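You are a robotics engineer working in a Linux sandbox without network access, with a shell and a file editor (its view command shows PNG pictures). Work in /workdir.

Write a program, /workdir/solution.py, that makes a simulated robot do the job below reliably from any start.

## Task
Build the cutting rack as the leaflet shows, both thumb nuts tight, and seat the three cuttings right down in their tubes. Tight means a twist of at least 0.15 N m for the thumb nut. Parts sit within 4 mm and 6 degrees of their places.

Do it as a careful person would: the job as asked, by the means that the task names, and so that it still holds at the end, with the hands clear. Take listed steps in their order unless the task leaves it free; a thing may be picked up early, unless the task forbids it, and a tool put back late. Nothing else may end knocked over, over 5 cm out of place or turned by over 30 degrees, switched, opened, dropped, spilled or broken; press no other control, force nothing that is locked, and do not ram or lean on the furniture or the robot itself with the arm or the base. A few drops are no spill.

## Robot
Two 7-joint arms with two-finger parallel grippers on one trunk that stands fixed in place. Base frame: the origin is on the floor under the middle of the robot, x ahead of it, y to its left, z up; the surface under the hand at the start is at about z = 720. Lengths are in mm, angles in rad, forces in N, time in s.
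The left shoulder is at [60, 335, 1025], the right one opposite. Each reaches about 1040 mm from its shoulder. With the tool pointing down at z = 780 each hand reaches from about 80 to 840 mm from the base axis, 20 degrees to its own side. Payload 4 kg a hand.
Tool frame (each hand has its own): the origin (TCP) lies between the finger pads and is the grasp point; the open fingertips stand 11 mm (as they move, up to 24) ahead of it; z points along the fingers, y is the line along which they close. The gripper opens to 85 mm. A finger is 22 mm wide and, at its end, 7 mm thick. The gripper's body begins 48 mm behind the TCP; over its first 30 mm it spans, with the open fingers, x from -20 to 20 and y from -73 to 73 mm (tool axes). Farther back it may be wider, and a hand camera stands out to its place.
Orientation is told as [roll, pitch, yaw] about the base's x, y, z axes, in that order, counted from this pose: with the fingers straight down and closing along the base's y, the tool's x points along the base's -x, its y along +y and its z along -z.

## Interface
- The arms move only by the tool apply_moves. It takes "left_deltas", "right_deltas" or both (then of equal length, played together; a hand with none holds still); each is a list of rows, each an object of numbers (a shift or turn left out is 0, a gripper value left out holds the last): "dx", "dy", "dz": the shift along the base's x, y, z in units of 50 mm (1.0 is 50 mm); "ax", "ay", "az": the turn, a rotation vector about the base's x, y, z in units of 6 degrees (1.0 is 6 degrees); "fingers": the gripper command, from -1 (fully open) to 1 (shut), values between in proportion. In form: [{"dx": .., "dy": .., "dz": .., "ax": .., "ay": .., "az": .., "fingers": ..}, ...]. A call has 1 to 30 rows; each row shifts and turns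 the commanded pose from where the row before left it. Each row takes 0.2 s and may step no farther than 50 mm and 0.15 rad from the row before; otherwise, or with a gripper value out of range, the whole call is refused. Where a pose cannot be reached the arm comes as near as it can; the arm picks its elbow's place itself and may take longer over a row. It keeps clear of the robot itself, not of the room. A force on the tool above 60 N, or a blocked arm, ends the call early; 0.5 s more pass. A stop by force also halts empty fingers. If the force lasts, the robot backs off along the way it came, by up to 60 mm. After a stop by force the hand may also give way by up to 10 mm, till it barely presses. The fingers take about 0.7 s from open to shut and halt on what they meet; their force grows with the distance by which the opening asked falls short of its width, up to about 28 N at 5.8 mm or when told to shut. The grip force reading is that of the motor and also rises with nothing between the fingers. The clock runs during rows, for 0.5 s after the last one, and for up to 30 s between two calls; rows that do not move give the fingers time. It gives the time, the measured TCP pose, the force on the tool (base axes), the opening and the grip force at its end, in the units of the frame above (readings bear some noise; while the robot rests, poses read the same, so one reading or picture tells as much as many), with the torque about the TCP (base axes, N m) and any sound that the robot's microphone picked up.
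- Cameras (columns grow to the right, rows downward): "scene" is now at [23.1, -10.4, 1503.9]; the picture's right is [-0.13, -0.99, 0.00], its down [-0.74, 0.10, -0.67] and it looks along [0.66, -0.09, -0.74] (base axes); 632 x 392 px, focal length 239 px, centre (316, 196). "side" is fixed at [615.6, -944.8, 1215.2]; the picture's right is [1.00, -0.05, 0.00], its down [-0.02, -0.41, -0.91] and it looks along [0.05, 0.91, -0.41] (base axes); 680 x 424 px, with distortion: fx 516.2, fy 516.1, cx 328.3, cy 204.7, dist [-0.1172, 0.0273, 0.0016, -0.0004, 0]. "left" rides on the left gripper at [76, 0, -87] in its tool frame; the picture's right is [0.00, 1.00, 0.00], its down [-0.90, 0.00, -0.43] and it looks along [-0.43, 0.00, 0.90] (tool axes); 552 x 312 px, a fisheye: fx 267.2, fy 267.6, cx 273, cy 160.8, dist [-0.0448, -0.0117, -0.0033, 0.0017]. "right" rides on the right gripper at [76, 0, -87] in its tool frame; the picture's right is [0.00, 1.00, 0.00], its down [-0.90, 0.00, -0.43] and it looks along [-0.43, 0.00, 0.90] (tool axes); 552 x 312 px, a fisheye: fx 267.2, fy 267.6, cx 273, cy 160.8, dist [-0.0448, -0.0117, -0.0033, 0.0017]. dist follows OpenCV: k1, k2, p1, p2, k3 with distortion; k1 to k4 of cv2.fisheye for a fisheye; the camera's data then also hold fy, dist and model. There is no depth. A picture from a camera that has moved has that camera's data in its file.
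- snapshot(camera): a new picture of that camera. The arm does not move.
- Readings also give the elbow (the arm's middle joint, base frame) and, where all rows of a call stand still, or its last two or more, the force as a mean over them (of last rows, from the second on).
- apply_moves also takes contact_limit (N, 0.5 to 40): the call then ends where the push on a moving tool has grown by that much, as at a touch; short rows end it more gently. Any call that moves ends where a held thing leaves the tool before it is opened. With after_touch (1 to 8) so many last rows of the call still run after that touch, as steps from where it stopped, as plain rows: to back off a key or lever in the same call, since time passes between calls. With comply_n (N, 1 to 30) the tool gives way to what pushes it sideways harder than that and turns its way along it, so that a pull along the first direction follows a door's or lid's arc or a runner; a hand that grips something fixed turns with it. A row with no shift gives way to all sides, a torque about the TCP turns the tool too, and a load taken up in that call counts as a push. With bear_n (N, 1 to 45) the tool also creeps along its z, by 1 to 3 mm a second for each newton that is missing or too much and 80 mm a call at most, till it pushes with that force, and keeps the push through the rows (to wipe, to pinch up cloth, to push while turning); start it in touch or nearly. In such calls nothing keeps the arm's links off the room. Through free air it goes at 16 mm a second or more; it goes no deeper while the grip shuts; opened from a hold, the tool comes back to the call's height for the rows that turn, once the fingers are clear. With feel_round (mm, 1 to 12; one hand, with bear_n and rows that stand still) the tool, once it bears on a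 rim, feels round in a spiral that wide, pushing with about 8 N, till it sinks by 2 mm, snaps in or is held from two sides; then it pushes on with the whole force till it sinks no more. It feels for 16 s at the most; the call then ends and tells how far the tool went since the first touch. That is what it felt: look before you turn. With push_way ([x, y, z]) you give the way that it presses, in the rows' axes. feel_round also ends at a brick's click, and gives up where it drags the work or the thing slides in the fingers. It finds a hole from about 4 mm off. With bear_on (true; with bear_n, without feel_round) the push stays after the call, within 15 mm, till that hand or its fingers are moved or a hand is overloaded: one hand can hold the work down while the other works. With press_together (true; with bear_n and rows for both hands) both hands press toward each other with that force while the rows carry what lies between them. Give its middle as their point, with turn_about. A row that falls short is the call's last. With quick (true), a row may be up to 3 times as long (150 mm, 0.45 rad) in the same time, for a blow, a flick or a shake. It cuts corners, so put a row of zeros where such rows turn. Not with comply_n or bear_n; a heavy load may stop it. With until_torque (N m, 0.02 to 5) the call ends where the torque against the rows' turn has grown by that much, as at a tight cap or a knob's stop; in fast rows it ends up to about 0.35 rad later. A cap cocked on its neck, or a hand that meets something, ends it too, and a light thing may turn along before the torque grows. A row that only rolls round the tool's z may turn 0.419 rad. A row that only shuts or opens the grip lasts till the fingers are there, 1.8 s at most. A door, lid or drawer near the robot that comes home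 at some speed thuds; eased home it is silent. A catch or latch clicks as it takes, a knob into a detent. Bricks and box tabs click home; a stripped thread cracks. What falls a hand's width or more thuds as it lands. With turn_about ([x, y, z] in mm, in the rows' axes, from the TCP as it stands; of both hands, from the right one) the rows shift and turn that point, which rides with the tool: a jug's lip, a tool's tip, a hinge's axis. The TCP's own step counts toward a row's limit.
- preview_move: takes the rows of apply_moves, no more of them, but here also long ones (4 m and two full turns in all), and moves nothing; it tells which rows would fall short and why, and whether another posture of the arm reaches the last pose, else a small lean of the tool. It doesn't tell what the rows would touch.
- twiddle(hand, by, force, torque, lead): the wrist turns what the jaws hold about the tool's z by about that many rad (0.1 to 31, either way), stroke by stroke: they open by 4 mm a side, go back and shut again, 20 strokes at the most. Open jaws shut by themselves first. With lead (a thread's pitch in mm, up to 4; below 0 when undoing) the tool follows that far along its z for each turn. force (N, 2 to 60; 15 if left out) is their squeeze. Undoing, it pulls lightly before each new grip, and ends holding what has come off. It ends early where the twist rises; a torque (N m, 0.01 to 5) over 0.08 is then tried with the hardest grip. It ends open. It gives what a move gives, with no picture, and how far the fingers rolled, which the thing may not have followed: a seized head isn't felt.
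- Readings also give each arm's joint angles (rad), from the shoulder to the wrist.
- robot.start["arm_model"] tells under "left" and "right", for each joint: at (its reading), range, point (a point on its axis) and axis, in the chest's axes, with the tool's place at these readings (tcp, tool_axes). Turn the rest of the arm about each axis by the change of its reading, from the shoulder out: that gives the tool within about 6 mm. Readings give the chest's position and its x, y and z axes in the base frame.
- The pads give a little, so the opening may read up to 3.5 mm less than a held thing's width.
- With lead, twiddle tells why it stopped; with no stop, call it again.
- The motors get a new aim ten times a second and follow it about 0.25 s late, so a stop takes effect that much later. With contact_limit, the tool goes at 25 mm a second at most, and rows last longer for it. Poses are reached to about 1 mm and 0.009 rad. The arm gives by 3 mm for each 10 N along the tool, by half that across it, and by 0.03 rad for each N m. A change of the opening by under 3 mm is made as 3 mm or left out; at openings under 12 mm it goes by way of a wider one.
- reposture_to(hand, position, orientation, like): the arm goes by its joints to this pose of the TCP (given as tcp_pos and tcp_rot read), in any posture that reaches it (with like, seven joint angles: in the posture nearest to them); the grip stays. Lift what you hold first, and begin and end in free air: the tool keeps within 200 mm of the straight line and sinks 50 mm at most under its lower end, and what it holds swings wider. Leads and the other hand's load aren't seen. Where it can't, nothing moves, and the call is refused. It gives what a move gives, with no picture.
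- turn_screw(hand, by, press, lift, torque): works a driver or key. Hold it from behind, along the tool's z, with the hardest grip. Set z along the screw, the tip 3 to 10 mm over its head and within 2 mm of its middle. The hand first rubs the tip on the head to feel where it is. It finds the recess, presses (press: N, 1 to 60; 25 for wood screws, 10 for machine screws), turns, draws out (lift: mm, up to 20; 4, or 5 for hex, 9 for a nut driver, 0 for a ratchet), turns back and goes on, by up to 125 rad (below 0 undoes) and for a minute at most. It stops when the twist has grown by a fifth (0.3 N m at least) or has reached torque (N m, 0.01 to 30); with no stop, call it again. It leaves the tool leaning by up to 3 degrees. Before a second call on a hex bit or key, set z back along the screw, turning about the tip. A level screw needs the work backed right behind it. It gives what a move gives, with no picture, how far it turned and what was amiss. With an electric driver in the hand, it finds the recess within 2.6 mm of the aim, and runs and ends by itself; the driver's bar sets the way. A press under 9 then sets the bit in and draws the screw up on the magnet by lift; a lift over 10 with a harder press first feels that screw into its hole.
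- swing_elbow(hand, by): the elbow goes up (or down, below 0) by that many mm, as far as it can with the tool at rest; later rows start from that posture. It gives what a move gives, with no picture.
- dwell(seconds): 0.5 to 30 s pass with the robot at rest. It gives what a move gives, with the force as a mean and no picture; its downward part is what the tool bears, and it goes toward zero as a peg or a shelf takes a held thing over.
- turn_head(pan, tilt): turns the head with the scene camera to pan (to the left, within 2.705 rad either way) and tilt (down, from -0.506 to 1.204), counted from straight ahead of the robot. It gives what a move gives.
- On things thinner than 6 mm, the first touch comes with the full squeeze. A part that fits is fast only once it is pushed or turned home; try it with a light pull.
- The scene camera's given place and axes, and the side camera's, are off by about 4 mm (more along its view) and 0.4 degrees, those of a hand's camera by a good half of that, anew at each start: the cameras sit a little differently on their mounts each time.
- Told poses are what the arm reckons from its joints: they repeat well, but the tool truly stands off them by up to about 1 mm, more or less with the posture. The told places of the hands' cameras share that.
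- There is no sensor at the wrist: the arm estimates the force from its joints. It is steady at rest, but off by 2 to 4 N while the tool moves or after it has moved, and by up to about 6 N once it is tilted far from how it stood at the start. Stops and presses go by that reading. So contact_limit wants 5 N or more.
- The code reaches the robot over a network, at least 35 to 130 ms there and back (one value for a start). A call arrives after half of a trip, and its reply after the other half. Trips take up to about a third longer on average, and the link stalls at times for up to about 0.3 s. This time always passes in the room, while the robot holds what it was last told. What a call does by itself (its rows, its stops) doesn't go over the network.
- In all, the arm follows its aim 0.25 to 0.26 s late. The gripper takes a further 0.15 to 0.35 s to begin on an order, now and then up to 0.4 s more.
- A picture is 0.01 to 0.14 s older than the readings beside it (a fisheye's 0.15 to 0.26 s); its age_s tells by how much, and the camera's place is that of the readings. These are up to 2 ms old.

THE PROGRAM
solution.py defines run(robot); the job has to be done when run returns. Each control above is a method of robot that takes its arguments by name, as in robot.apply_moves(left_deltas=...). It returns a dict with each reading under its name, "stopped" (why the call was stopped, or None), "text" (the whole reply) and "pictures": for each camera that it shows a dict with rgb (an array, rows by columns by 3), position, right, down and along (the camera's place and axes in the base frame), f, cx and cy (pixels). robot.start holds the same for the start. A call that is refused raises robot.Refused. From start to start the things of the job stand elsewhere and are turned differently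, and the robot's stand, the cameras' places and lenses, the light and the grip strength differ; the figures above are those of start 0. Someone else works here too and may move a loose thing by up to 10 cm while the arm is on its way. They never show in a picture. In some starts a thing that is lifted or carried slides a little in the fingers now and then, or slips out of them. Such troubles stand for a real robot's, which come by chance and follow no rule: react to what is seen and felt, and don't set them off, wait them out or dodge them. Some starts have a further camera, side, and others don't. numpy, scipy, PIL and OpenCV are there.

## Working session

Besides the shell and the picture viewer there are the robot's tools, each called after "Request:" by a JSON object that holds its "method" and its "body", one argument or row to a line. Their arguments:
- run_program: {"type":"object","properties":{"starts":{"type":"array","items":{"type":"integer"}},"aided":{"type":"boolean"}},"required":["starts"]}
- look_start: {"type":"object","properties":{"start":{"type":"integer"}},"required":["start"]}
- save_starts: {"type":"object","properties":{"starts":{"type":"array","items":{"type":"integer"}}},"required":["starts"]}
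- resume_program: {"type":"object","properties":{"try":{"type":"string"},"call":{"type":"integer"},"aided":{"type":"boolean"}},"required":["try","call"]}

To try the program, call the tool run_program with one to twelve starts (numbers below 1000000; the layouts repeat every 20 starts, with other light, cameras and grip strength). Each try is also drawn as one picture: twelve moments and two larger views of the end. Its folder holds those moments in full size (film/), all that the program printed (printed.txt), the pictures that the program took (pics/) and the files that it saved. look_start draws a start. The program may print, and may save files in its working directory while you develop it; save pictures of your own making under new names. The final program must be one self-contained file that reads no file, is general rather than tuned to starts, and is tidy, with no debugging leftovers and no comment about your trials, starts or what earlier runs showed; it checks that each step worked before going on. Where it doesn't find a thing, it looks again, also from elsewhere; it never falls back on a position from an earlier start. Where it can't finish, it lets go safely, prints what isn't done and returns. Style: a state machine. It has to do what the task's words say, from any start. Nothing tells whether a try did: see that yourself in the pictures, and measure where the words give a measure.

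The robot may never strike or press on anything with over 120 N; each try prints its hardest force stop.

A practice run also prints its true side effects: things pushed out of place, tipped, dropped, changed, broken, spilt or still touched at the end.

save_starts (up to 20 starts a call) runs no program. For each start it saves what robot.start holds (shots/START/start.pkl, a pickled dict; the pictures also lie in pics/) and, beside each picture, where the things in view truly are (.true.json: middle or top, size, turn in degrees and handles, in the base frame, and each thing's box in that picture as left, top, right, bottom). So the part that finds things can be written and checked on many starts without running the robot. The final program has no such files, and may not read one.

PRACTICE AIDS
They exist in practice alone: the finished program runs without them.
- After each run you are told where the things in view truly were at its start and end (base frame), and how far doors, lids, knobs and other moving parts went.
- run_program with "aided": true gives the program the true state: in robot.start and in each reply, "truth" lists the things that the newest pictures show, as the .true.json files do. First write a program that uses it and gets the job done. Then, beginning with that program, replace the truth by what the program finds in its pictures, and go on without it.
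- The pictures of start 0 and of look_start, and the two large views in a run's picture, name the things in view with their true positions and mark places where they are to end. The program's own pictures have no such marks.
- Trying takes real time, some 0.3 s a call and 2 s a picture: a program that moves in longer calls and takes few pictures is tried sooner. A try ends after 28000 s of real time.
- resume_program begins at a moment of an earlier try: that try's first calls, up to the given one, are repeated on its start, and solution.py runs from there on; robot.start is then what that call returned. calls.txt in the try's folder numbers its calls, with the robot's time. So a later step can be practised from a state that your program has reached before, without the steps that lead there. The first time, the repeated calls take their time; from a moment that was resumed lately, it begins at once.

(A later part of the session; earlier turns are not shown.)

```bash
cd /workdir; cat src/a_*.py src/b_*.py
```

```text
"""Builds the cutting rack: uprights, rail, thumb nuts, tubes, cuttings.

Every thing is found by fitting the edges of a solid model of it to the hand
cameras' pictures. A state machine takes each part through find, pick, align,
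insert, fasten and verify, and goes back to finding it when a check fails.
Lengths are in mm, angles in rad, forces in N; poses are 4 x 4 matrices.
"""
from collections import Counter, namedtuple
from functools import lru_cache
from itertools import product

import cv2
import numpy as np
from scipy import ndimage
from scipy.spatial import ConvexHull
from scipy.spatial.transform import Rotation

X, Y, Z = np.eye(3)


# ------------------------------------------------------------------ geometry

def shift(x=0.0, y=0.0, z=0.0):
    pose = np.eye(4)
    pose[:3, 3] = x, y, z
    return pose


def turn(rotvec, about=(0.0, 0.0, 0.0)):
    pose = np.eye(4)
    pose[:3, :3] = Rotation.from_rotvec(np.array(rotvec, float)).as_matrix()
    pose[:3, 3] = about - pose[:3, :3] @ about
    return pose


def placed(pose, position):
    """The same orientation at another position."""
    moved = pose.copy()
    moved[:3, 3] = position
    return moved


def inverse(pose):
    back = np.eye(4)
    back[:3, :3] = pose[:3, :3].T
    back[:3, 3] = -pose[:3, 3] @ pose[:3, :3]
    return back


def apply(pose, points):
    return np.asarray(points, float) @ pose[:3, :3].T + pose[:3, 3]


def apply_each(poses, points):
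    return points @ np.swapaxes(poses[..., :3, :3], -1, -2) + poses[..., None, :3, 3]


def norm(vectors):
    return np.linalg.norm(vectors, axis=-1)


def unit(vectors):
    return vectors / np.maximum(norm(vectors), 1e-9)[..., None]


def rotation_between(start, end):
    return Rotation.from_matrix(end[:3, :3] @ start[:3, :3].T).as_rotvec()


def swing(start, end):
    """The shortest rotation vector that takes one direction to another."""
    axis = np.cross(start, end)
    return unit(axis) * np.arctan2(norm(axis), start @ end)


def tilt_of(pose):
    return float(np.arccos(np.clip(pose[2, 2], -1, 1)))


def heading(pose):
    return float(np.arctan2(pose[1, 0], pose[0, 0]))


def nearest_angle(angle, reference):
    """The angle, give or take full turns, that lies nearest to the reference."""
    return reference + (angle - reference + np.pi) % (2 * np.pi) - np.pi


def lattice(spans, steps):
    """The points of a regular grid about the origin."""
    axes = [np.arange(-(span // step), span // step + 1) * step for span, step in zip(spans, steps)]
    return np.stack(np.meshgrid(*axes), -1).reshape(-1, len(axes))


def spread_out(points, count):
    """So many of the points, each as far as can be from those before it."""
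    chosen = points[:1]
    while len(chosen) < count:
        chosen = np.r_[chosen, [points[norm(points[:, None] - chosen).min(1).argmax()]]]
    return chosen


def circle(radius, x=0.0, y=0.0, z=0.0, sides=24):
    angle = (np.arange(sides) + 0.5) * 2 * np.pi / sides
    return np.c_[x + radius * np.cos(angle), y + radius * np.sin(angle), np.full(sides, z)]


def rectangle(half_x, half_y, x=0.0, y=0.0, z=0.0):
    return np.array([[1, 1, 0], [-1, 1, 0], [-1, -1, 0], [1, -1, 0]]) * [half_x, half_y, 0] + [x, y, z]


def box(half_x, half_y, low, high, x=0.0, y=0.0):
    return np.r_[rectangle(half_x, half_y, x, y, low), rectangle(half_x, half_y, x, y, high)]


def lathe(*profile, sides=24):
    """The corners of a turned body, from (radius, height) pairs."""
    return np.concatenate([circle(radius, z=z, sides=sides) for radius, z in profile])


class Solid:
    """The convex hull of some corners, with its face planes and its edges."""

    def __init__(self, corners):
        self.corners = corners = np.asarray(corners, float)
        hull = ConvexHull(corners)
        planes = hull.equations
        self.planes = planes[np.unique(np.round(planes, 4) + 0.0, axis=0, return_index=True)[1]]
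        self.centre = corners.mean(0)
        self.radius = norm(corners - self.centre).max()
        self.edges = [(*corners[np.delete(triangle, k)], planes[i, :3], planes[j, :3])
                      for i, triangle in enumerate(hull.simplices)
                      for k, j in enumerate(hull.neighbors[i])
                      if i < j and planes[i, :3] @ planes[j, :3] < 0.9999]

    def distance(self, points):
        """A lower bound of the points' distance; negative inside."""
        return (points @ self.planes[:, :3].T + self.planes[:, 3]).max(-1)

    def hides(self, eye, points, margin):
        """Which sight lines pass through the solid grown by the margin."""
        height = self.planes[:, :3] @ eye + self.planes[:, 3] - margin
        rate = (points - eye) @ self.planes[:, :3].T
        crossing = -height / np.where(np.abs(rate) < 1e-9, 1e-9, rate)
        enter = np.where(rate < -1e-9, crossing, 0.0).max(1)
        leave = np.where(rate < -1e-9, 1.0, crossing).min(1)
        return enter < np.minimum(leave, 1.0)


class Model:
    """A thing's shape: solids whose edges show, rims of holes, and vague bulk.

    A rim is a polygon that runs anticlockwise when seen from outside. Bulk
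    hides what is behind it and is in the way, but has no edges to go by.
    """

    def __init__(self, solids=(), rims=(), bulk=(), spacing=2.0):
        self.shape = list(solids), list(rims), list(bulk)
        shown = [Solid(corners) for corners in solids]
        self.solids = shown + [Solid(corners) for corners in bulk]
        self.corners = np.concatenate([solid.corners for solid in self.solids])
        self.low, self.high = self.corners.min(0), self.corners.max(0)
        self.centre = (self.low + self.high) / 2
        self.radius = norm(self.corners - self.centre).max()
        rows = [np.zeros((0, 13))]
        for solid in shown:
            samples = self.sample(solid.edges, spacing)
            for other in shown:
                if other is not solid:
                    samples = samples[other.distance(samples[:, :3]) > 0.05]
            rows.append(samples)
        for rim in rims:
            outward = unit(np.cross(rim[1] - rim[0], rim[2] - rim[1]))
            sides = zip(rim, np.roll(rim, -1, 0))
            rows.append(self.sample([(a, b, outward, outward) for a, b in sides], spacing))
        rows = np.concatenate(rows)
        self.points, self.tangents, self.faces_a, self.faces_b = np.split(rows[:, :12], 4, 1)
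        self.lengths = rows[:, 12]
        bend = (self.faces_a * self.faces_b).sum(1)
        self.crease = (bend < 0.75) | (bend > 0.9999)

    @staticmethod
    def sample(edges, spacing):
        rows = []
        for a, b, face_a, face_b in edges:
            count = max(1, round(norm(b - a) / spacing))
            share = (np.arange(count)[:, None] + 0.5) / count
            common = np.r_[unit(b - a), face_a, face_b, norm(b - a) / count]
            rows.append(np.c_[a + share * (b - a), np.tile(common, (count, 1))])
        return np.concatenate(rows)

    @classmethod
    def joined(cls, members):
        """One rigid model from (model, pose) pairs."""
        return cls(*([apply(pose, corners) for model, pose in members for corners in model.shape[k]]
                     for k in range(3)))

    def cloud(self, pose):
        """Points that outline the model's volume at a pose."""
        return apply(pose, np.r_[self.corners, self.points[::3]])

    def distance(self, points):
        return np.min([solid.distance(points) for solid in self.solids], 0)

    def hides(self, eye, points, margin):
        hidden = np.zeros(len(points), bool)
        sight = points - eye
        for solid in self.solids:
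            share = np.clip(sight @ (solid.centre - eye) / (sight * sight).sum(1), 0, 1)
            close = norm(eye + share[:, None] * sight - solid.centre) < solid.radius + 2 * abs(margin)
            if close.any():
                hidden[close] |= solid.hides(eye, points[close], margin)
        return hidden

    def edges_seen_from(self, eye):
        """The edge samples that the eye sees as outline or crease."""
        sight = eye - self.points
        front_a = (sight * self.faces_a).sum(1) > 0
        front_b = (sight * self.faces_b).sum(1) > 0
        index = np.flatnonzero((front_a != front_b) | (front_a & self.crease))
        return index[~self.hides(eye, self.points[index], -0.1)]


class Vessel(Model):
    """A model with an open top, through which the rim of its floor shows."""

    def edges_seen_from(self, eye):
        floor = np.flatnonzero(self.distance(self.points) < -1)
        rim = self.points[floor]
        depth = self.high[2] - rim[0, 2]
        at_mouth = rim + (eye - rim) * depth / max(eye[2] - rim[0, 2], depth)
        return np.r_[super().edges_seen_from(eye), floor[norm(at_mouth[:, :2]) < norm(rim[0, :2]) - 0.7]]


# --------------------------------------------------------------- the gripper

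FULL_OPENING = 85.0
PLAYS = (28, 20, 14, 9)  # how much wider than a part the fingers open, as room allows
DOWN = np.diag([-1.0, 1.0, -1.0, 1.0])  # the tool pointing down, closing along y


def fingertip(opening):
    """How far the fingertips stand ahead of the TCP."""
    return float(np.interp(opening, [14, 24, 42, 55, 70, 85], [24.3, 23.9, 22, 19.6, 16, 11]))


def pad_outline(opening, y):
    edge = [(11, -37.4), (11, -3.2), (8.1, 0), (-8.1, 0), (-11, -3.2), (-11, -37.4)]
    return np.array([(x, y, fingertip(opening) + z) for x, z in edge])


def pad_marks(opening):
    """The outlines of the pads and of their pale side strips."""
    rims = []
    for side in (-1, 1):
        strip = [(1.7, -37.4), (6.6, -37.4), (6.6, -3.2), (1.7, -3.2)]
        rims.append(pad_outline(opening, side * opening / 2)[::side])
        rims.append(np.array([(11, side * (opening / 2 + y), fingertip(opening) + z) for y, z in strip])[::side])
    return Model(rims=rims, bulk=[box(10, 10, -70, -60)], spacing=1.5)


def finger_solids(opening):
    inner, tip = opening / 2, fingertip(opening)
    solids = []
    for side in (-1, 1):
        solids.append(np.r_[pad_outline(opening, side * inner), pad_outline(opening, side * (inner + 7))])
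        solids.append(box(8, 3, tip - 40, tip - 11, y=side * (inner + 10)))
        solids.append(np.r_[box(15, 11, tip - 50, tip - 38, y=side * (inner + 13)),
                            rectangle(20, 29, y=side * 44, z=-62)])
    return solids


@lru_cache(None)
def finger_shade(opening):
    """What the fingers cover in their own camera's picture, with a margin."""
    pads = [box(12, 4.6, fingertip(opening) - 38, fingertip(opening) + 0.8, y=side * (opening / 2 + 3.5))
            for side in (-1, 1)]
    return Model(bulk=finger_solids(opening) + pads)


HAND_BODY = Model([box(20, 73, -78, -48), lathe((43, -78), (47, -310), sides=16), box(28, 50, -115, -78, x=68)],
                  spacing=8)


@lru_cache(None)
def hand_cloud(opening):
    """Points that outline the hand and wrist, in the tool frame."""
    fingers = Model(finger_solids(opening), spacing=5)
    return np.r_[fingers.corners, fingers.points, HAND_BODY.points]


# ------------------------------------------------------------------- the kit

TABLE_HEIGHT = 720.0
BOARD_THICKNESS = 12.0
BASE_THICKNESS = 20.0
MORTISES = (-90.0, 90.0)
POCKETS = (46.0, 0.0, -46.0)  # from left to right
THREAD_PITCH = 1.0
NUT_TRAVEL = 6.0  # from resting on the stud to touching the rail
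TIGHT = 0.15  # N m

# Means and deviations of log(red / green), log(blue / green) and log(green), relative to the lit board.
COLOURS = {
    "board": ((-0.02, 0.01, -0.55), (0.06, 0.06, 0.5)),
    "bleached board": ((-0.22, 0.14, -0.18), (0.13, 0.09, 0.15)),
    "table": ((0.18, -0.09, -0.95), (0.07, 0.07, 0.33)),
    "dark wood": ((0.38, 0.12, -1.8), (0.14, 0.16, 0.65)),
    "oak": ((0.6, -0.43, -2.2), (0.14, 0.17, 0.6)),
    "lit oak": ((0.32, -0.3, -0.75), (0.08, 0.13, 0.25)),
    "brass": ((0.18, -0.85, -1.2), (0.16, 0.26, 0.75)),
    "glint": ((-0.38, 0.6, 0.05), (0.15, 0.25, 0.27)),
    "glass": ((-0.36, 0.13, -1.15), (0.14, 0.16, 0.38)),
    "lit glass": ((-0.58, 0.36, -0.68), (0.1, 0.12, 0.25)),
    "green leaf": ((-0.72, -1.0, -1.3), (0.13, 0.32, 0.75)),
    "green collar": ((-1.33, -1.2, -1.95), (0.24, 0.28, 0.5)),
    "pink leaf": ((0.53, 0.59, -1.85), (0.19, 0.16, 0.75)),
    "pink collar": ((1.28, 1.14, -2.65), (0.2, 0.2, 0.5)),
    "yellow leaf": ((-0.18, -1.3, -1.3), (0.14, 0.45, 0.75)),
    "yellow collar": ((0.12, -1.92, -1.4), (0.11, 0.4, 0.55)),
}

# The same two ratios for the cuttings as the leaflet prints them, relative to its paper.
INKS = {"green": (-0.8, -1.6), "pink": (1.6, 0.55), "yellow": (0.55, -2.05)}

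Grasp = namedtuple("Grasp", "pose width cost")


def grasps(point, closing, width, leans, depths, best_lean=0.0, cost=0.0, way=-Z):
    """Tool poses in a part's frame that close on a point of it.

    A lean turns the tool from the given way about the closing direction; a
    depth is how far the fingertips pass the point, the first being the best.
    """
    found = []
    for lean in leans:
        forward = apply(turn(closing * lean), way)
        for side in (1, -1):
            for rank, depth in enumerate(depths):
                pose = shift(*(point + (depth - fingertip(width)) * forward))
                pose[:3, :3] = np.c_[np.cross(side * closing, forward), side * closing, forward]
                found.append(Grasp(pose, width, cost + 0.3 * rank + 0.5 * (abs(lean) - best_lean) ** 2))
    return found


class Kind:
    """One sort of part.

    turns: how many turns about its z leave it the same.
    holder, stand: what it is supplied in, and the height of its origin there.
    rests, props: the orientations in which it lies firm, and others in which it may land.
    holds, rescues: the grasps with which it is fitted, and others that only serve to move it.
    slack: how much wider than the grasp the shut fingers may stand at the first try.
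    release: the most by which they open once it is seated.
    entry: how far above its seat it first meets the rack.
    aside: how far it has to be held off its seat to let the camera see the rack.
    push: the force with which it is pressed home.
    snag: stopped higher than this above its seat, it is felt into place.
    tolerance: how far from its seat it may seem to be: sideways, upward and in angle.
    leeway, leeway_held: the most that a fit may doubt a guessed pose, where a picture tells little.
    gains: the weights of brightness and of colour in finding its edges.
    least_support: the share of its edges that has to be found to count as seen.
    """

    def __init__(self, name, model, colours, turns, stand, holder=None, rests=(), props=(), holds=(), rescues=(),
                 slack=4.0, release=PLAYS[0], entry=0.0, aside=0.0, push=15.0, snag=2.0, tolerance=(6, 3, 0.1),
                 leeway=np.inf, leeway_held=np.inf, gains=(1, 1), least_support=0.4):
        self.name, self.model, self.colours, self.turns = name, model, colours, turns
        self.stand, self.holder, self.slack, self.release = stand, holder, slack, release
        self.entry, self.aside, self.push, self.snag, self.tolerance = entry, aside, push, snag, tolerance
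        self.leeway, self.leeway_held, self.gains, self.least_support = leeway, leeway_held, gains, least_support
        self.round = turns > 2
        self.rests, self.props = ([shift(z=-apply(turn(tilt), model.corners)[:, 2].min()) @ turn(tilt) for tilt in tilts]
                                  for tilts in (rests, props))
        self.holds, self.rescues = (list(filter(self.leaves_room, options)) for options in (holds, rescues))
        trials = np.random.default_rng(0).uniform(model.low, model.high, (4000, 3))
        depths = -model.distance(trials)
        self.inside = spread_out(trials[depths > 1.5], 40)
        self.skin = spread_out(np.r_[model.corners, trials[abs(depths) < 0.5]], 160)
        half = (model.high - model.low) / 2
        self.swings = [1, 1, 0.1 if self.round else 1] / np.sqrt(half @ half - half ** 2)  # rad per mm at its ends

    def leaves_room(self, grasp):
        """Whether the open hand keeps off the part itself."""
        hand = hand_cloud(round(min(grasp.width + PLAYS[-1], FULL_OPENING)))
        return (self.model.distance(apply(grasp.pose, HAND_BODY.points)).min() > 4
                and self.model.distance(apply(grasp.pose, hand)).min() > -1)


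FAN = np.arange(-1.6, 1.61, 0.1)  # leans from one side over the top to the other
SIDEWAYS = np.r_[-2.2:-0.9:0.2, 1.0:2.3:0.2]

BASE = Kind(
    "base",
    Model([box(40, 112, -BASE_THICKNESS, 0)],
          [rectangle(17.25, 7.5, y=y) for y in MORTISES] + [circle(12.9, y=y) for y in POCKETS],
          [cleat for x in (-1, 1) for y in (-1, 1)
           for cleat in (box(4, 14, -20, -12.5, 44.5 * x, 106.5 * y), box(14, 4, -20, -12.5, 34.5 * x, 116.5 * y))]),
    ["dark wood"], turns=2, stand=BASE_THICKNESS,
    holder=Model(bulk=[box(160, 390, -BOARD_THICKNESS, 0, x=10)]))

UPRIGHT = Kind(
    "upright",
    Model([box(17, 7, -14, 0), np.r_[box(32.3, 7, 0, 10.3), rectangle(21.2, 7, z=58)],
           lathe((2.85, 58), (2.85, 77), sides=16)]),
    ["oak", "lit oak"], turns=2, stand=14.0,
    holder=Model([box(23.5, 13.5, 0, 12)]),
    rests=[np.pi / 2 * X], props=[0 * Z, 0.8 * X, 1.8 * Y],
    holds=(grasps(39 * Z, Y, 14, FAN, [12.5], best_lean=0.5)
           + grasps(16 * Z, X, 64, FAN, [8, 5], best_lean=0.8, cost=1)),
    rescues=(grasps(-13 * Z, X, 34, SIDEWAYS, [5, 3], best_lean=1.6)
             + grasps(52 * Z, X, 50, SIDEWAYS, [5, 3], best_lean=1.6)
             + grasps(71 * Z, X, 5.7, np.r_[FAN[::2], SIDEWAYS], [5, 3], best_lean=1.6, cost=1)
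             + [grasp for x in (-15, 15) for way in (Y, -Y)
                for grasp in grasps(22 * Z + x * X, Z, 72, [-0.3, 0, 0.3], [5, 3], cost=0.5, way=way)]),
    entry=14.0)


def across_rail(cant, y, leans, depths):
    """Grasps across the rail's width; canting them about its length lets the arm reach farther."""
    return [Grasp(turn(cant * Y, 5 * Z) @ grasp.pose, grasp.width, grasp.cost + 100 * cant ** 4 + (y / 70) ** 2)
            for grasp in grasps(5 * Z + y * Y, X, 42.5, leans, depths)]


RAIL = Kind(
    "rail",
    Model([box(21, 106.3, 0, 10)],
          [circle(radius, y=y, z=z)[::way] for z, way in ((10, 1), (0, -1))
           for radius, places in ((13, POCKETS), (3.75, MORTISES)) for y in places]),
    ["dark wood"], turns=2, stand=12.0,
    holder=Model([box(23, 5, 0, 12, y=y) for y in (-68, 68)]),
    rests=[0 * Z], props=[0.37 * X, 0.7 * Y, np.pi / 2 * Y],
    holds=([grasp for cant in (-0.3, -0.22, -0.11, 0, 0.11, 0.22, 0.3) for y in (-23, 0, 23)
            for grasp in across_rail(cant, y, FAN[10:-10], [9, 7, 5, 3.5])]
           + [grasp for way in (X, -X) for y in (-23, 23)
              for grasp in grasps(5 * Z + y * Y - 21 * way, Z, 10, FAN[10:-10:2], [22, 16], cost=2, way=way)]),
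    rescues=[grasp for cant in (-0.1, 0, 0.1) for y in (-90, -60, -23, 0, 23, 60, 90) for lean in FAN[8:-8:2]
             for grasp in across_rail(cant, y, [lean], [7, 3.5, 0.5 - 9 * abs(lean)])],
    entry=19.0, aside=75.0, snag=np.inf)

NUT = Kind(
    "thumb nut",
    Model([lathe((6.8, 0), (6.8, 5), sides=16), lathe((11, 5), (12.2, 5.25), (12.2, 13.5), (11.3, 15))],
          [circle(3.3, z=15, sides=12), circle(3.3, sides=12)[::-1]]),
    ["brass", "glint"], turns=24, stand=0.0,
    rests=[0 * Z, np.pi / 2 * Y], props=[0.8 * Y, np.pi * Y],
    holds=grasps(10 * Z, Y, 24, np.r_[-3.1:-0.15:0.1, -0.15:0.16:0.05, 0.2:3.15:0.1], [6.5, 4]),
    rescues=grasps(6 * Z, Y, 24, np.r_[-3.1:-1.9:0.1, 2:3.15:0.1], [5, 3.5], best_lean=2.4),
    entry=3.0, aside=35.0, snag=-np.inf, tolerance=(7, 10, np.pi),
    leeway=(9, 9, 0.8, 0.015, 0.015, 0.05), leeway_held=(9, 9, 0.8, 0.015, 0.015, 0.015))

TUBE = Kind(
    "tube",
    Vessel([lathe((10.5, 0), (12, 1.5), (12, 92))], [circle(10.2, z=92), circle(10.3, z=2)]),
    ["glass", "lit glass"], turns=24, stand=0.0,
    holder=Model([box(18.5, 18.5, 0, 22)]),
    rests=[np.pi / 2 * Y], props=[0 * Z, 0.35 * Y, 0.9 * Y],
    holds=grasps(87 * Z, Y, 24, FAN, [8, 5, 3], best_lean=0.3),
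    rescues=[grasp for z in (20, 45, 70) for grasp in grasps(z * Z, Y, 24, SIDEWAYS, [6, 3], best_lean=1.6)],
    entry=73.0, push=18.0, snag=30.0, leeway=(9, 9, 9, 0.012, 0.012, 0.05), gains=(0.5, 2), least_support=0.25)
MOUTH = circle(11.1, z=92, sides=48)  # the pale ring at a tube's open end
END_FOR_END = turn(np.pi * X, 46 * Z)


def cutting(colour):
    return Kind(
        colour + " cutting",
        Model([lathe((12.65, 0), (12.65, 13)), lathe((9, 0), (8, -10), sides=16), lathe((1.9, -10), (1.9, -36), sides=12)],
              bulk=[lathe((3, 13.5), (17, 27), (17, 40), (8, 47), sides=8), lathe((1, -36.5), (3, -44), sides=8)]),
        [colour + " leaf", colour + " collar"], turns=24, stand=47.0,
        holder=Model([box(16, 16, 0, 47)]),
        rests=[1.44 * Y], props=[0.9 * Y, 1.9 * Y],
        holds=grasps(13 * Z, Y, 25, [1.52, 1.57], [6.5], best_lean=1.55),
        rescues=grasps(6 * Z, Y, 25, SIDEWAYS, [6, 3], best_lean=1.6),
        slack=0.5, release=PLAYS[-1], entry=46.0, push=9.0, snag=3.0, gains=(0.6, 1))


CUTTINGS = {colour: cutting(colour) for colour in INKS}
SUPPLY = {UPRIGHT: 2, RAIL: 1, NUT: 2, TUBE: 3, **dict.fromkeys(CUTTINGS.values(), 1)}

Step = namedtuple("Step", "name kind seat")  # the seat is a position in the base's frame


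def rack_after(steps):
    """The base with the parts of these steps, as one thing to look for."""
    members = [(BASE.model, np.eye(4))] + [(step.kind.model, shift(*step.seat)) for step in steps]
    colours = {colour for step in steps for colour in step.kind.colours}
    return Kind("rack", Model.joined(members), colours | {*BASE.colours}, turns=2, stand=BASE.stand)


def assembly_steps(colours):
    """The leaflet's steps, given the cuttings' colours from left to right."""
    ends, places = list(zip(("right", "left"), MORTISES)), list(zip(("left", "middle", "right"), POCKETS))
    return ([Step(f"{end} upright", UPRIGHT, (0, y, 0)) for end, y in ends]
            + [Step("rail", RAIL, (0, 0, 58))]
            + [Step(f"{end} thumb nut", NUT, (0, y, 68)) for end, y in ends]
            + [Step(f"{place} tube", TUBE, (0, y, -5)) for place, y in places]
            + [Step(f"{colour} cutting", CUTTINGS[colour], (0, y, 87)) for colour, y in zip(colours, POCKETS)])
```

```bash
cd /workdir; cat src/c_*.py
```

```text
# -------------------------------------------------------------------- vision

WORK_AREA = lattice((270, 570, 0), (3, 3, 1)) + [750, -50, TABLE_HEIGHT]
NOISE = np.random.default_rng(0).standard_normal((2000, 6))


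def colour_mix(gains):
    """From red, green and blue to brightness and two colour differences."""
    mix = np.array([[0.3, 1.5, 0.5], [0.5, -1.5, 0.5], [0.2, 0.0, -1.0]])
    return (mix * [gains[0], gains[1], 1.0]).astype(np.float32)


def edge_strength(contrast):
    return contrast ** 2 / (contrast ** 2 + 0.1 ** 2)


def camera_pose(picture):
    pose = shift(*picture["position"])
    pose[:3, :3] = Rotation.from_matrix(np.c_[picture["right"], picture["down"], picture["along"]]).as_matrix()
    return pose


class View:
    """A hand camera's picture, with the camera's pose and what stands in its way."""

    def __init__(self, picture, pose, blockers=()):
        self.rgb = np.asarray(picture["rgb"])
        self.pose, self.eye = pose, pose[:3, 3]
        self.focal = np.array([picture["f"], picture["fy"]])
        self.centre = np.array([picture["cx"], picture["cy"]])
        self.bulge = [*picture["dist"][::-1], 1.0]
        self.blockers = list(blockers)
        self.light = cv2.GaussianBlur((self.rgb.astype(np.float32) / 255) ** 2.2 + 0.008, (0, 0), 0.6)
        rows, columns = np.nonzero(cv2.blur(self.rgb.max(2), (5, 5)) > 25)
        lit = np.zeros(self.rgb.shape[:2], np.uint8)
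        cv2.fillConvexPoly(lit, cv2.convexHull(np.c_[columns, rows].astype(np.int32)), 1)
        self.usable = ndimage.binary_erosion(lit, iterations=5).astype(np.float32)
        self.edge_maps, self.colours = {}, {}

    def project(self, points):
        local = (points - self.eye) @ self.pose[:3, :3]
        off_axis = np.maximum(np.hypot(local[..., 0], local[..., 1]), 1e-9)
        angle = np.arctan2(off_axis, local[..., 2])
        bent = angle * np.polyval(self.bulge, np.minimum(angle, 1.3) ** 2)
        return self.centre + self.focal * local[..., :2] * (bent / off_axis)[..., None]

    def jacobian(self, points):
        """Pixels per mm along the base's axes, as points x 2 x 3."""
        steps = self.project(points[:, None] + 0.1 * np.eye(3)) - self.project(points)[:, None]
        return steps.transpose(0, 2, 1) / 0.1

    @staticmethod
    def read(image, pixels):
        """The image's values at the pixels, zero outside it."""
        flat = pixels.reshape(-1, 2).astype(np.float32)
        grid = np.pad(flat, ((0, 512 - len(flat) % 512), (0, 0))).reshape(-1, 512, 2)
        values = cv2.remap(image, grid, None, cv2.INTER_LINEAR).reshape(-1, *image.shape[2:])
        return values[:len(flat)].reshape(pixels.shape[:-1] + image.shape[2:])

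    def sees(self, points, blockers=()):
        seen = self.read(self.usable, self.project(points)) > 0.99
        for model, pose in [*self.blockers, *blockers]:
            if seen.any():
                back = inverse(pose)
                seen[seen] = ~model.hides(apply(back, self.eye), apply(back, points[seen]), -0.5)
        return seen

    def edge_map(self, gains):
        """Per pixel, (a, b, c): an edge with normal angle t scores (a + b cos 2t + c sin 2t) squared."""
        if gains not in self.edge_maps:
            channels = np.log(cv2.GaussianBlur(self.light, (0, 0), 0.7)) @ colour_mix(gains)
            down, right = np.gradient(channels, axis=(0, 1))
            xx, xy, yy = (right * right).sum(2), (right * down).sum(2), (down * down).sum(2)
            energy = xx + yy + 1e-9
            scale = np.sqrt(edge_strength(np.sqrt(energy))) * self.usable / (2 * energy)
            self.edge_maps[gains] = np.dstack([energy, xx - yy, 2 * xy]) * scale[..., None]
        return self.edge_maps[gains]

    def classify(self, board, blockers=()):
        """Works out how likely each pixel shows each colour.

        Points on the pale board are the reference: its hue is taken where it is not overexposed.
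        """
        log = np.log(self.light)
        samples = self.read(log, self.project(board[self.sees(board + Z, blockers)]))
        if len(samples) < 30:
            samples = log.reshape(-1, 3)
        mid_tones = samples[np.argsort(np.abs(samples[:, 0] + 0.5))[:len(samples) // 8]]
        log = log - np.median(mid_tones - mid_tones[:, 2:], 0) - np.percentile(samples[:, 2], 85)
        feature = np.dstack([log[..., 0] - log[..., 1], log[..., 2] - log[..., 1], log[..., 1]])
        density = {name: np.exp(-0.5 * (((feature - np.float32(mean)) / np.float32(deviation)) ** 2).sum(2))
                   / np.float32(np.prod(deviation)) for name, (mean, deviation) in COLOURS.items()}
        scale = self.usable / (sum(density.values()) + 0.3)
        self.colours = {name: image * scale for name, image in density.items()}


class Edges:
    """The edges of a model at a pose, as they should appear in a view."""

    def __init__(self, model, pose, view, blockers=()):
        index = model.edges_seen_from(apply(inverse(pose), view.eye))
        self.index = index = index[view.sees(apply(pose, model.points[index]), blockers)]
        self.view = view
        self.points = apply(pose, model.points[index])
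        self.pixels = view.project(self.points)
        self.jacobian = view.jacobian(self.points)
        along = np.einsum("nij,nj->ni", self.jacobian, model.tangents[index] @ pose[:3, :3].T)
        self.along = unit(along)
        self.across = self.along[:, ::-1] * [1, -1]
        self.weights = np.minimum(norm(along) * model.lengths[index], 5.0)

    def motion(self, basis, pivot):
        """Pixels per shift along and per turn about the basis's axes, as points x 2 x 6."""
        turning = np.cross((self.points - pivot)[:, None], self.jacobian)
        return np.concatenate([self.jacobian @ basis, turning @ basis], 2)

    def confirmed(self, changes, basis, pivot, gains):
        """For each small change of the pose, the length of the edges that the picture confirms."""
        some = slice(None, None, 1 + len(self.points) // 120)
        moved = np.tensordot(changes, self.motion(basis, pivot)[some], (1, 2))
        nx, ny = self.across[some].T
        values = self.view.read(self.view.edge_map(gains), self.pixels[some] + moved)
        response = values[..., 0] + values[..., 1] * (nx * nx - ny * ny) + values[..., 2] * 2 * nx * ny
        return response ** 2 @ self.weights[some] * some.step

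    def steps_near(self, reach, gains):
        """Offsets across each edge at which the picture has a step, and their strengths."""
        offsets = np.arange(-reach - 1, reach + 1.01, 0.5)
        lines = self.pixels[:, None] + offsets[:, None] * self.across[:, None]
        profile = 1e-4 + sum(View.read(self.view.light, lines + side * self.along[:, None]) for side in (-1.2, 0, 1.2))
        profile /= profile.mean(1, keepdims=True)
        slope = norm((profile[:, 2:] - profile[:, :-2]) @ colour_mix(gains))
        before, here, after = slope[:, :-2], slope[:, 1:-1], slope[:, 2:]
        peak = (here > before) & (here >= after)
        between = 0.25 * (before - after) / np.minimum(before - 2 * here + after, -1e-9)
        strength = edge_strength(here / profile[:, 2:-2].mean(2))
        return offsets[2:-2] + np.where(peak, between, 0), np.where(peak, strength, 0)


def locate(model, guess, views, spread, blockers=(), gains=(1, 1), axes=np.eye(4), pivot=None):
    """Moves a model from a guessed pose until its edges lie on those in the views.

    spread holds the standard deviations of the guess: shifts along the given
    axes, then turns about them through the pivot. Returns the pose and its
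    support, the share of the model's visible edges that were found there.
    """
    pivot = apply(guess, model.centre) if pivot is None else pivot
    basis, spread = axes[:3, :3], np.array(spread, float)

    def changed(change):
        return shift(*basis @ change[:3]) @ turn(basis @ change[3:], pivot) @ guess

    sights = [Edges(model, guess, view, blockers) for view in views]
    length = sum(edges.weights.sum() for edges in sights)
    if length < 15:
        return guess, 0.0
    trials = NOISE * spread * 1.3
    for narrowing in (0.3, 0.1, 0):
        score = sum(edges.confirmed(trials, basis, pivot, gains) for edges in sights) / length
        best = trials[np.argsort(0.008 * ((trials / spread) ** 2).sum(1) - score)[:20]]
        trials = np.repeat(best, 30, 0) + NOISE[:600] * spread * narrowing
    change, prior = best[0], np.diag(1 / spread ** 2)
    for blur in (1.6, 1.0, 0.7):
        sights = [Edges(model, changed(change), view, blockers) for view in views]
        rows = np.concatenate([np.einsum("ni,nij->nj", edges.across, edges.motion(basis, pivot + basis @ change[:3]))
                               for edges in sights])
        offsets, strengths = map(np.concatenate, zip(*(edges.steps_near(np.ceil(2.5 * blur), gains) for edges in sights)))
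        weights = np.concatenate([edges.weights for edges in sights])
        step = np.zeros(6)
        for _ in range(8):
            match = strengths * np.exp(-0.5 * ((offsets - (rows @ step)[:, None]) / blur) ** 2)
            total = match.sum(1)
            aim = (match * offsets).sum(1) / np.maximum(total, 1e-9)
            trust = weights / 6 * total / (total + 0.3) / blur ** 2
            step = np.linalg.solve(rows.T @ (rows * trust[:, None]) + prior, rows.T @ (trust * aim) - prior @ change)
        change = change + step
    found = (strengths * np.exp(-0.5 * (offsets - (rows @ step)[:, None]) ** 2)).max(1)
    return changed(change), float(weights @ found / max(weights.sum(), 40))


def true_mount(picture, told_mount, opening):
    """Where a hand's camera really sits in the tool frame, going by the pads in its picture."""
    view, pads = View(picture, told_mount), pad_marks(opening)
    starts = [shift(*step) for step in lattice((4, 4, 0), (4, 4, 1)) @ told_mount[:3, :3].T]
    fits = [locate(pads, start, [view], [3] * 3 + [0.0035] * 3, pivot=view.eye) for start in starts]
    pose, support = max(fits, key=lambda fit: fit[1])
    return inverse(pose) @ told_mount, support


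def colour_share(kind, poses, views, maps, blockers):
    """For each pose, the share of the part's visible body that has its colours."""
    points = apply_each(poses, kind.inside)
    total, count = 0.0, 0.0
    for view, image in zip(views, maps):
        seen = view.sees(points.reshape(-1, 3), blockers).reshape(points.shape[:2])
        total = total + (view.read(image, view.project(points)) * seen).sum(1)
        count = count + seen.sum(1)
    return total / np.maximum(count, 0.6 * len(kind.inside))


def unclaimed_colours(kind, view, known):
    """Per pixel, how likely it shows a part of this kind, not a known one or the base of the same wood."""
    image = sum(view.colours[name] for name in kind.colours)
    for model, pose in known:
        if model is kind.model or model is BASE.model and kind.colours == BASE.colours:
            corners = apply(pose, model.corners)[:, None] + 4 * np.r_[np.eye(3), -np.eye(3)]
            outline = cv2.convexHull(view.project(corners).reshape(-1, 2).astype(np.int32))
            image = image * cv2.fillConvexPoly(np.ones_like(image), outline, 0.4 * (model is BASE.model))
    return image


def terrain(obstacles, level=np.inf):
    """A map of the heights, one pixel per mm, of the table and of all that reaches down to a level."""
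    heights = np.full((1600, 1200), TABLE_HEIGHT, np.float32)
    bodies = [apply(pose, solid.corners) for model, pose in obstacles for solid in model.solids]
    for corners in sorted(bodies, key=lambda corners: corners[:, 2].max()):
        if corners[:, 2].min() < level:
            outline = cv2.convexHull(np.round(corners[:, :2] + [0, 800]).astype(np.int32))
            cv2.fillConvexPoly(heights, outline, corners[:, 2].max())
    return heights


def height_above(heights, points):
    """How far the lowest of some points is above a map of heights."""
    return (points[..., 2] - View.read(heights, points[..., :2] + [0, 800])).min(-1)


def settle(kind, guess, views, maps, blockers):
    """Leans and shifts a guessed pose until the part rests low on what is under it and lies on its colours."""
    centre = kind.model.centre
    heights = ndimage.minimum_filter(terrain(blockers, apply(guess, centre)[2] + 15), 3)
    spread = np.r_[5, 5, 5, np.minimum(12 * kind.swings, 0.25)]
    trials = NOISE[:400] * spread
    for narrowing in (0.5, 0.3, 0.2, 0.1, 0):
        changes = np.tile(np.eye(4), (len(trials), 1, 1))
        changes[:, :3, :3], changes[:, :3, 3] = Rotation.from_rotvec(trials[:, 3:]).as_matrix(), trials[:, :3]
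        poses = guess @ shift(*centre) @ changes @ shift(*-centre)
        poses[:, 2, 3] -= height_above(heights, apply_each(poses, kind.skin))
        score = (colour_share(kind, poses, views, maps, blockers) - 0.01 * (poses[:, 2] @ [*centre, 1])
                 - 0.002 * ((trials / spread) ** 2).sum(1))
        best = np.argsort(-score)[:10]
        trials = np.repeat(trials[best], 15, 0) + NOISE[:150] * spread * narrowing
    return poses[best[0]]


def seed_poses(kind, rest, floor, views, maps, blockers):
    """The places and headings at which a part in this rest covers more of its colours than lie round it."""
    centre = apply(rest, kind.model.centre)
    places = floor + centre[2] * Z
    colours = [view.read(cv2.GaussianBlur(image, (0, 0), 2), view.project(places)) for view, image in zip(views, maps)]
    places = places[np.max(colours, 0) > 0.25]
    if not len(places):
        return
    sights = [view.sees(places, blockers) for view in views]
    sizes = [int(4 * kind.model.radius * view.focal[0] / norm(places - view.eye).min()) for view in views]
    contrasts = [image - 0.7 * cv2.blur(image, (size, size)) for image, size in zip(maps, sizes)]
    upright = abs(rest[2, 2]) > 0.99
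    turns = 1 if upright and kind.round else int(np.clip(kind.model.radius / 2, 12, 36)) * (1 if upright else 2)
    for angle in np.arange(turns) * (np.pi if upright else 2 * np.pi) / turns - np.pi / 2:
        pose = turn(angle * Z) @ shift(*-centre) @ rest
        points = places[:, None] + apply(pose, kind.inside[:24])
        share = sum(view.read(image, view.project(points)).mean(1) * seen
                    for view, image, seen in zip(views, contrasts, sights)) / (np.sum(sights, 0) + 0.3)
        for _ in range(max(6, 40 // turns)):
            best = share.argmax()
            yield share[best], shift(*places[best]) @ pose
            share[norm(places - places[best]) < 10] = 0


def search(kind, views, rests, floor, blockers=(), guesses=(), leaning=False):
    """The likeliest poses of a part over any of the floor's points, as (score, pose), best first.

    rests are poses on a floor at height zero; a leaning part may be well off them.
    """
    maps = [unclaimed_colours(kind, view, blockers) for view in views]
    seeds = [(1.0, -1, guess) for guess in guesses]
    seeds += [(share, k, pose) for k, rest in enumerate(rests) for share, pose in seed_poses(kind, rest, floor, views, maps, blockers)]
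    tried, fits = [], []
    for share, k, seed in sorted(seeds, key=lambda seed: -seed[0]):
        centre = apply(seed, kind.model.centre)
        alike = sum(k == other and norm(centre - place) < max(kind.model.radius / 2, 25) for other, place in tried)
        if share < 0.1 or alike >= (4 if leaning else 7) or len(tried) >= 30:
            continue
        tried.append((k, centre))
        starts = [(seed, (4, 4, 1, 0.02, 0.02, 0.07), np.eye(4))]
        if leaning:
            leaned = settle(kind, seed, views, maps, blockers)
            starts.append((leaned, np.r_[2, 2, 2, 2 * kind.swings], leaned))
        for start, spread, axes in starts:
            pose, support = locate(kind.model, start, views, spread, blockers, kind.gains, axes)
            fits.append((support * np.sqrt(colour_share(kind, pose[None], views, maps, blockers)[0]), pose))
    distinct = []
    for score, pose in sorted(fits, key=lambda fit: -fit[0]):
        if all(kind.model.distance(apply(inverse(other) @ pose, kind.inside)).min() > 0 for _, other in distinct):
            distinct.append((score, pose))
    return distinct


def mouth_evidence(pose, view, blockers):
    """How much a view speaks for a tube's mouth being where a pose has it; negative if against."""
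    rings = apply(pose, MOUTH + lattice((1, 1, 3), (1, 1, 0.75))[:, None])
    sight, pixels = view.eye - rings.mean((0, 1)), view.project(rings)
    across = unit(np.roll(pixels, 1, 1) - np.roll(pixels, -1, 1))[..., ::-1] * [1, -1]
    across *= max(2.5, 2.2 * view.focal[0] / norm(sight))
    seen = view.sees(apply(pose, MOUTH), blockers)
    inner, ring, outer = (view.read(np.log(view.light[..., 2]), pixels + side * across)[:, seen] for side in (-1, 0, 1))
    gleam = np.clip(ring - np.maximum(inner, outer), -0.15, 0.3).sum(1).max() / max(seen.sum(), 20)
    return max(gleam, 0.03) - 0.13 * (unit(sight) @ pose[:3, 2] > 0.45 and seen.mean() > 0.4)


def colours_on_leaflet(view):
    """The cuttings' colours from left to right in the leaflet's view from above, or None."""
    log = np.log(view.light)
    paper = (log.min(2) > np.log(0.4) + np.percentile(log.min(2), 99)) & (log[..., 2] - log[..., 0] > -0.7)
    sheets, count = ndimage.label(ndimage.binary_closing(paper, iterations=1))
    if not count:
        return None
    sheet = sheets == 1 + np.bincount(sheets.ravel())[1:].argmax()
    log = log - np.median(log[sheet], 0)
    figures, count = ndimage.label(ndimage.binary_opening(ndimage.binary_fill_holes(sheet) & ~sheet))
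    for label in range(1, count + 1):
        rows, columns = np.nonzero(figures == label)
        if len(rows) < 200:
            continue
        middle, size, angle = cv2.minAreaRect(np.c_[columns, rows].astype(np.float32))
        angle = np.radians(angle + 90 * (size[1] > size[0]))
        if len(rows) < 0.85 * size[0] * size[1] or not 1.9 < max(size) / min(size) < 4:
            continue
        along = np.array([np.cos(angle), np.sin(angle)])
        along *= np.sign(along @ (Y @ view.pose[:3, :2]))
        order = []
        for y in POCKETS:
            spot = norm(np.c_[columns, rows] - middle - along * max(size) * y / 224) < 0.06 * max(size)
            pixels = log[rows[spot], columns[spot]]
            red, green, blue = pixels[pixels.sum(1) >= np.median(pixels.sum(1))].mean(0)
            order.append(min(INKS, key=lambda ink: norm(np.subtract(INKS[ink], (red - green, blue - green)))))
        if set(order) == set(INKS):
            return order
    return None
```

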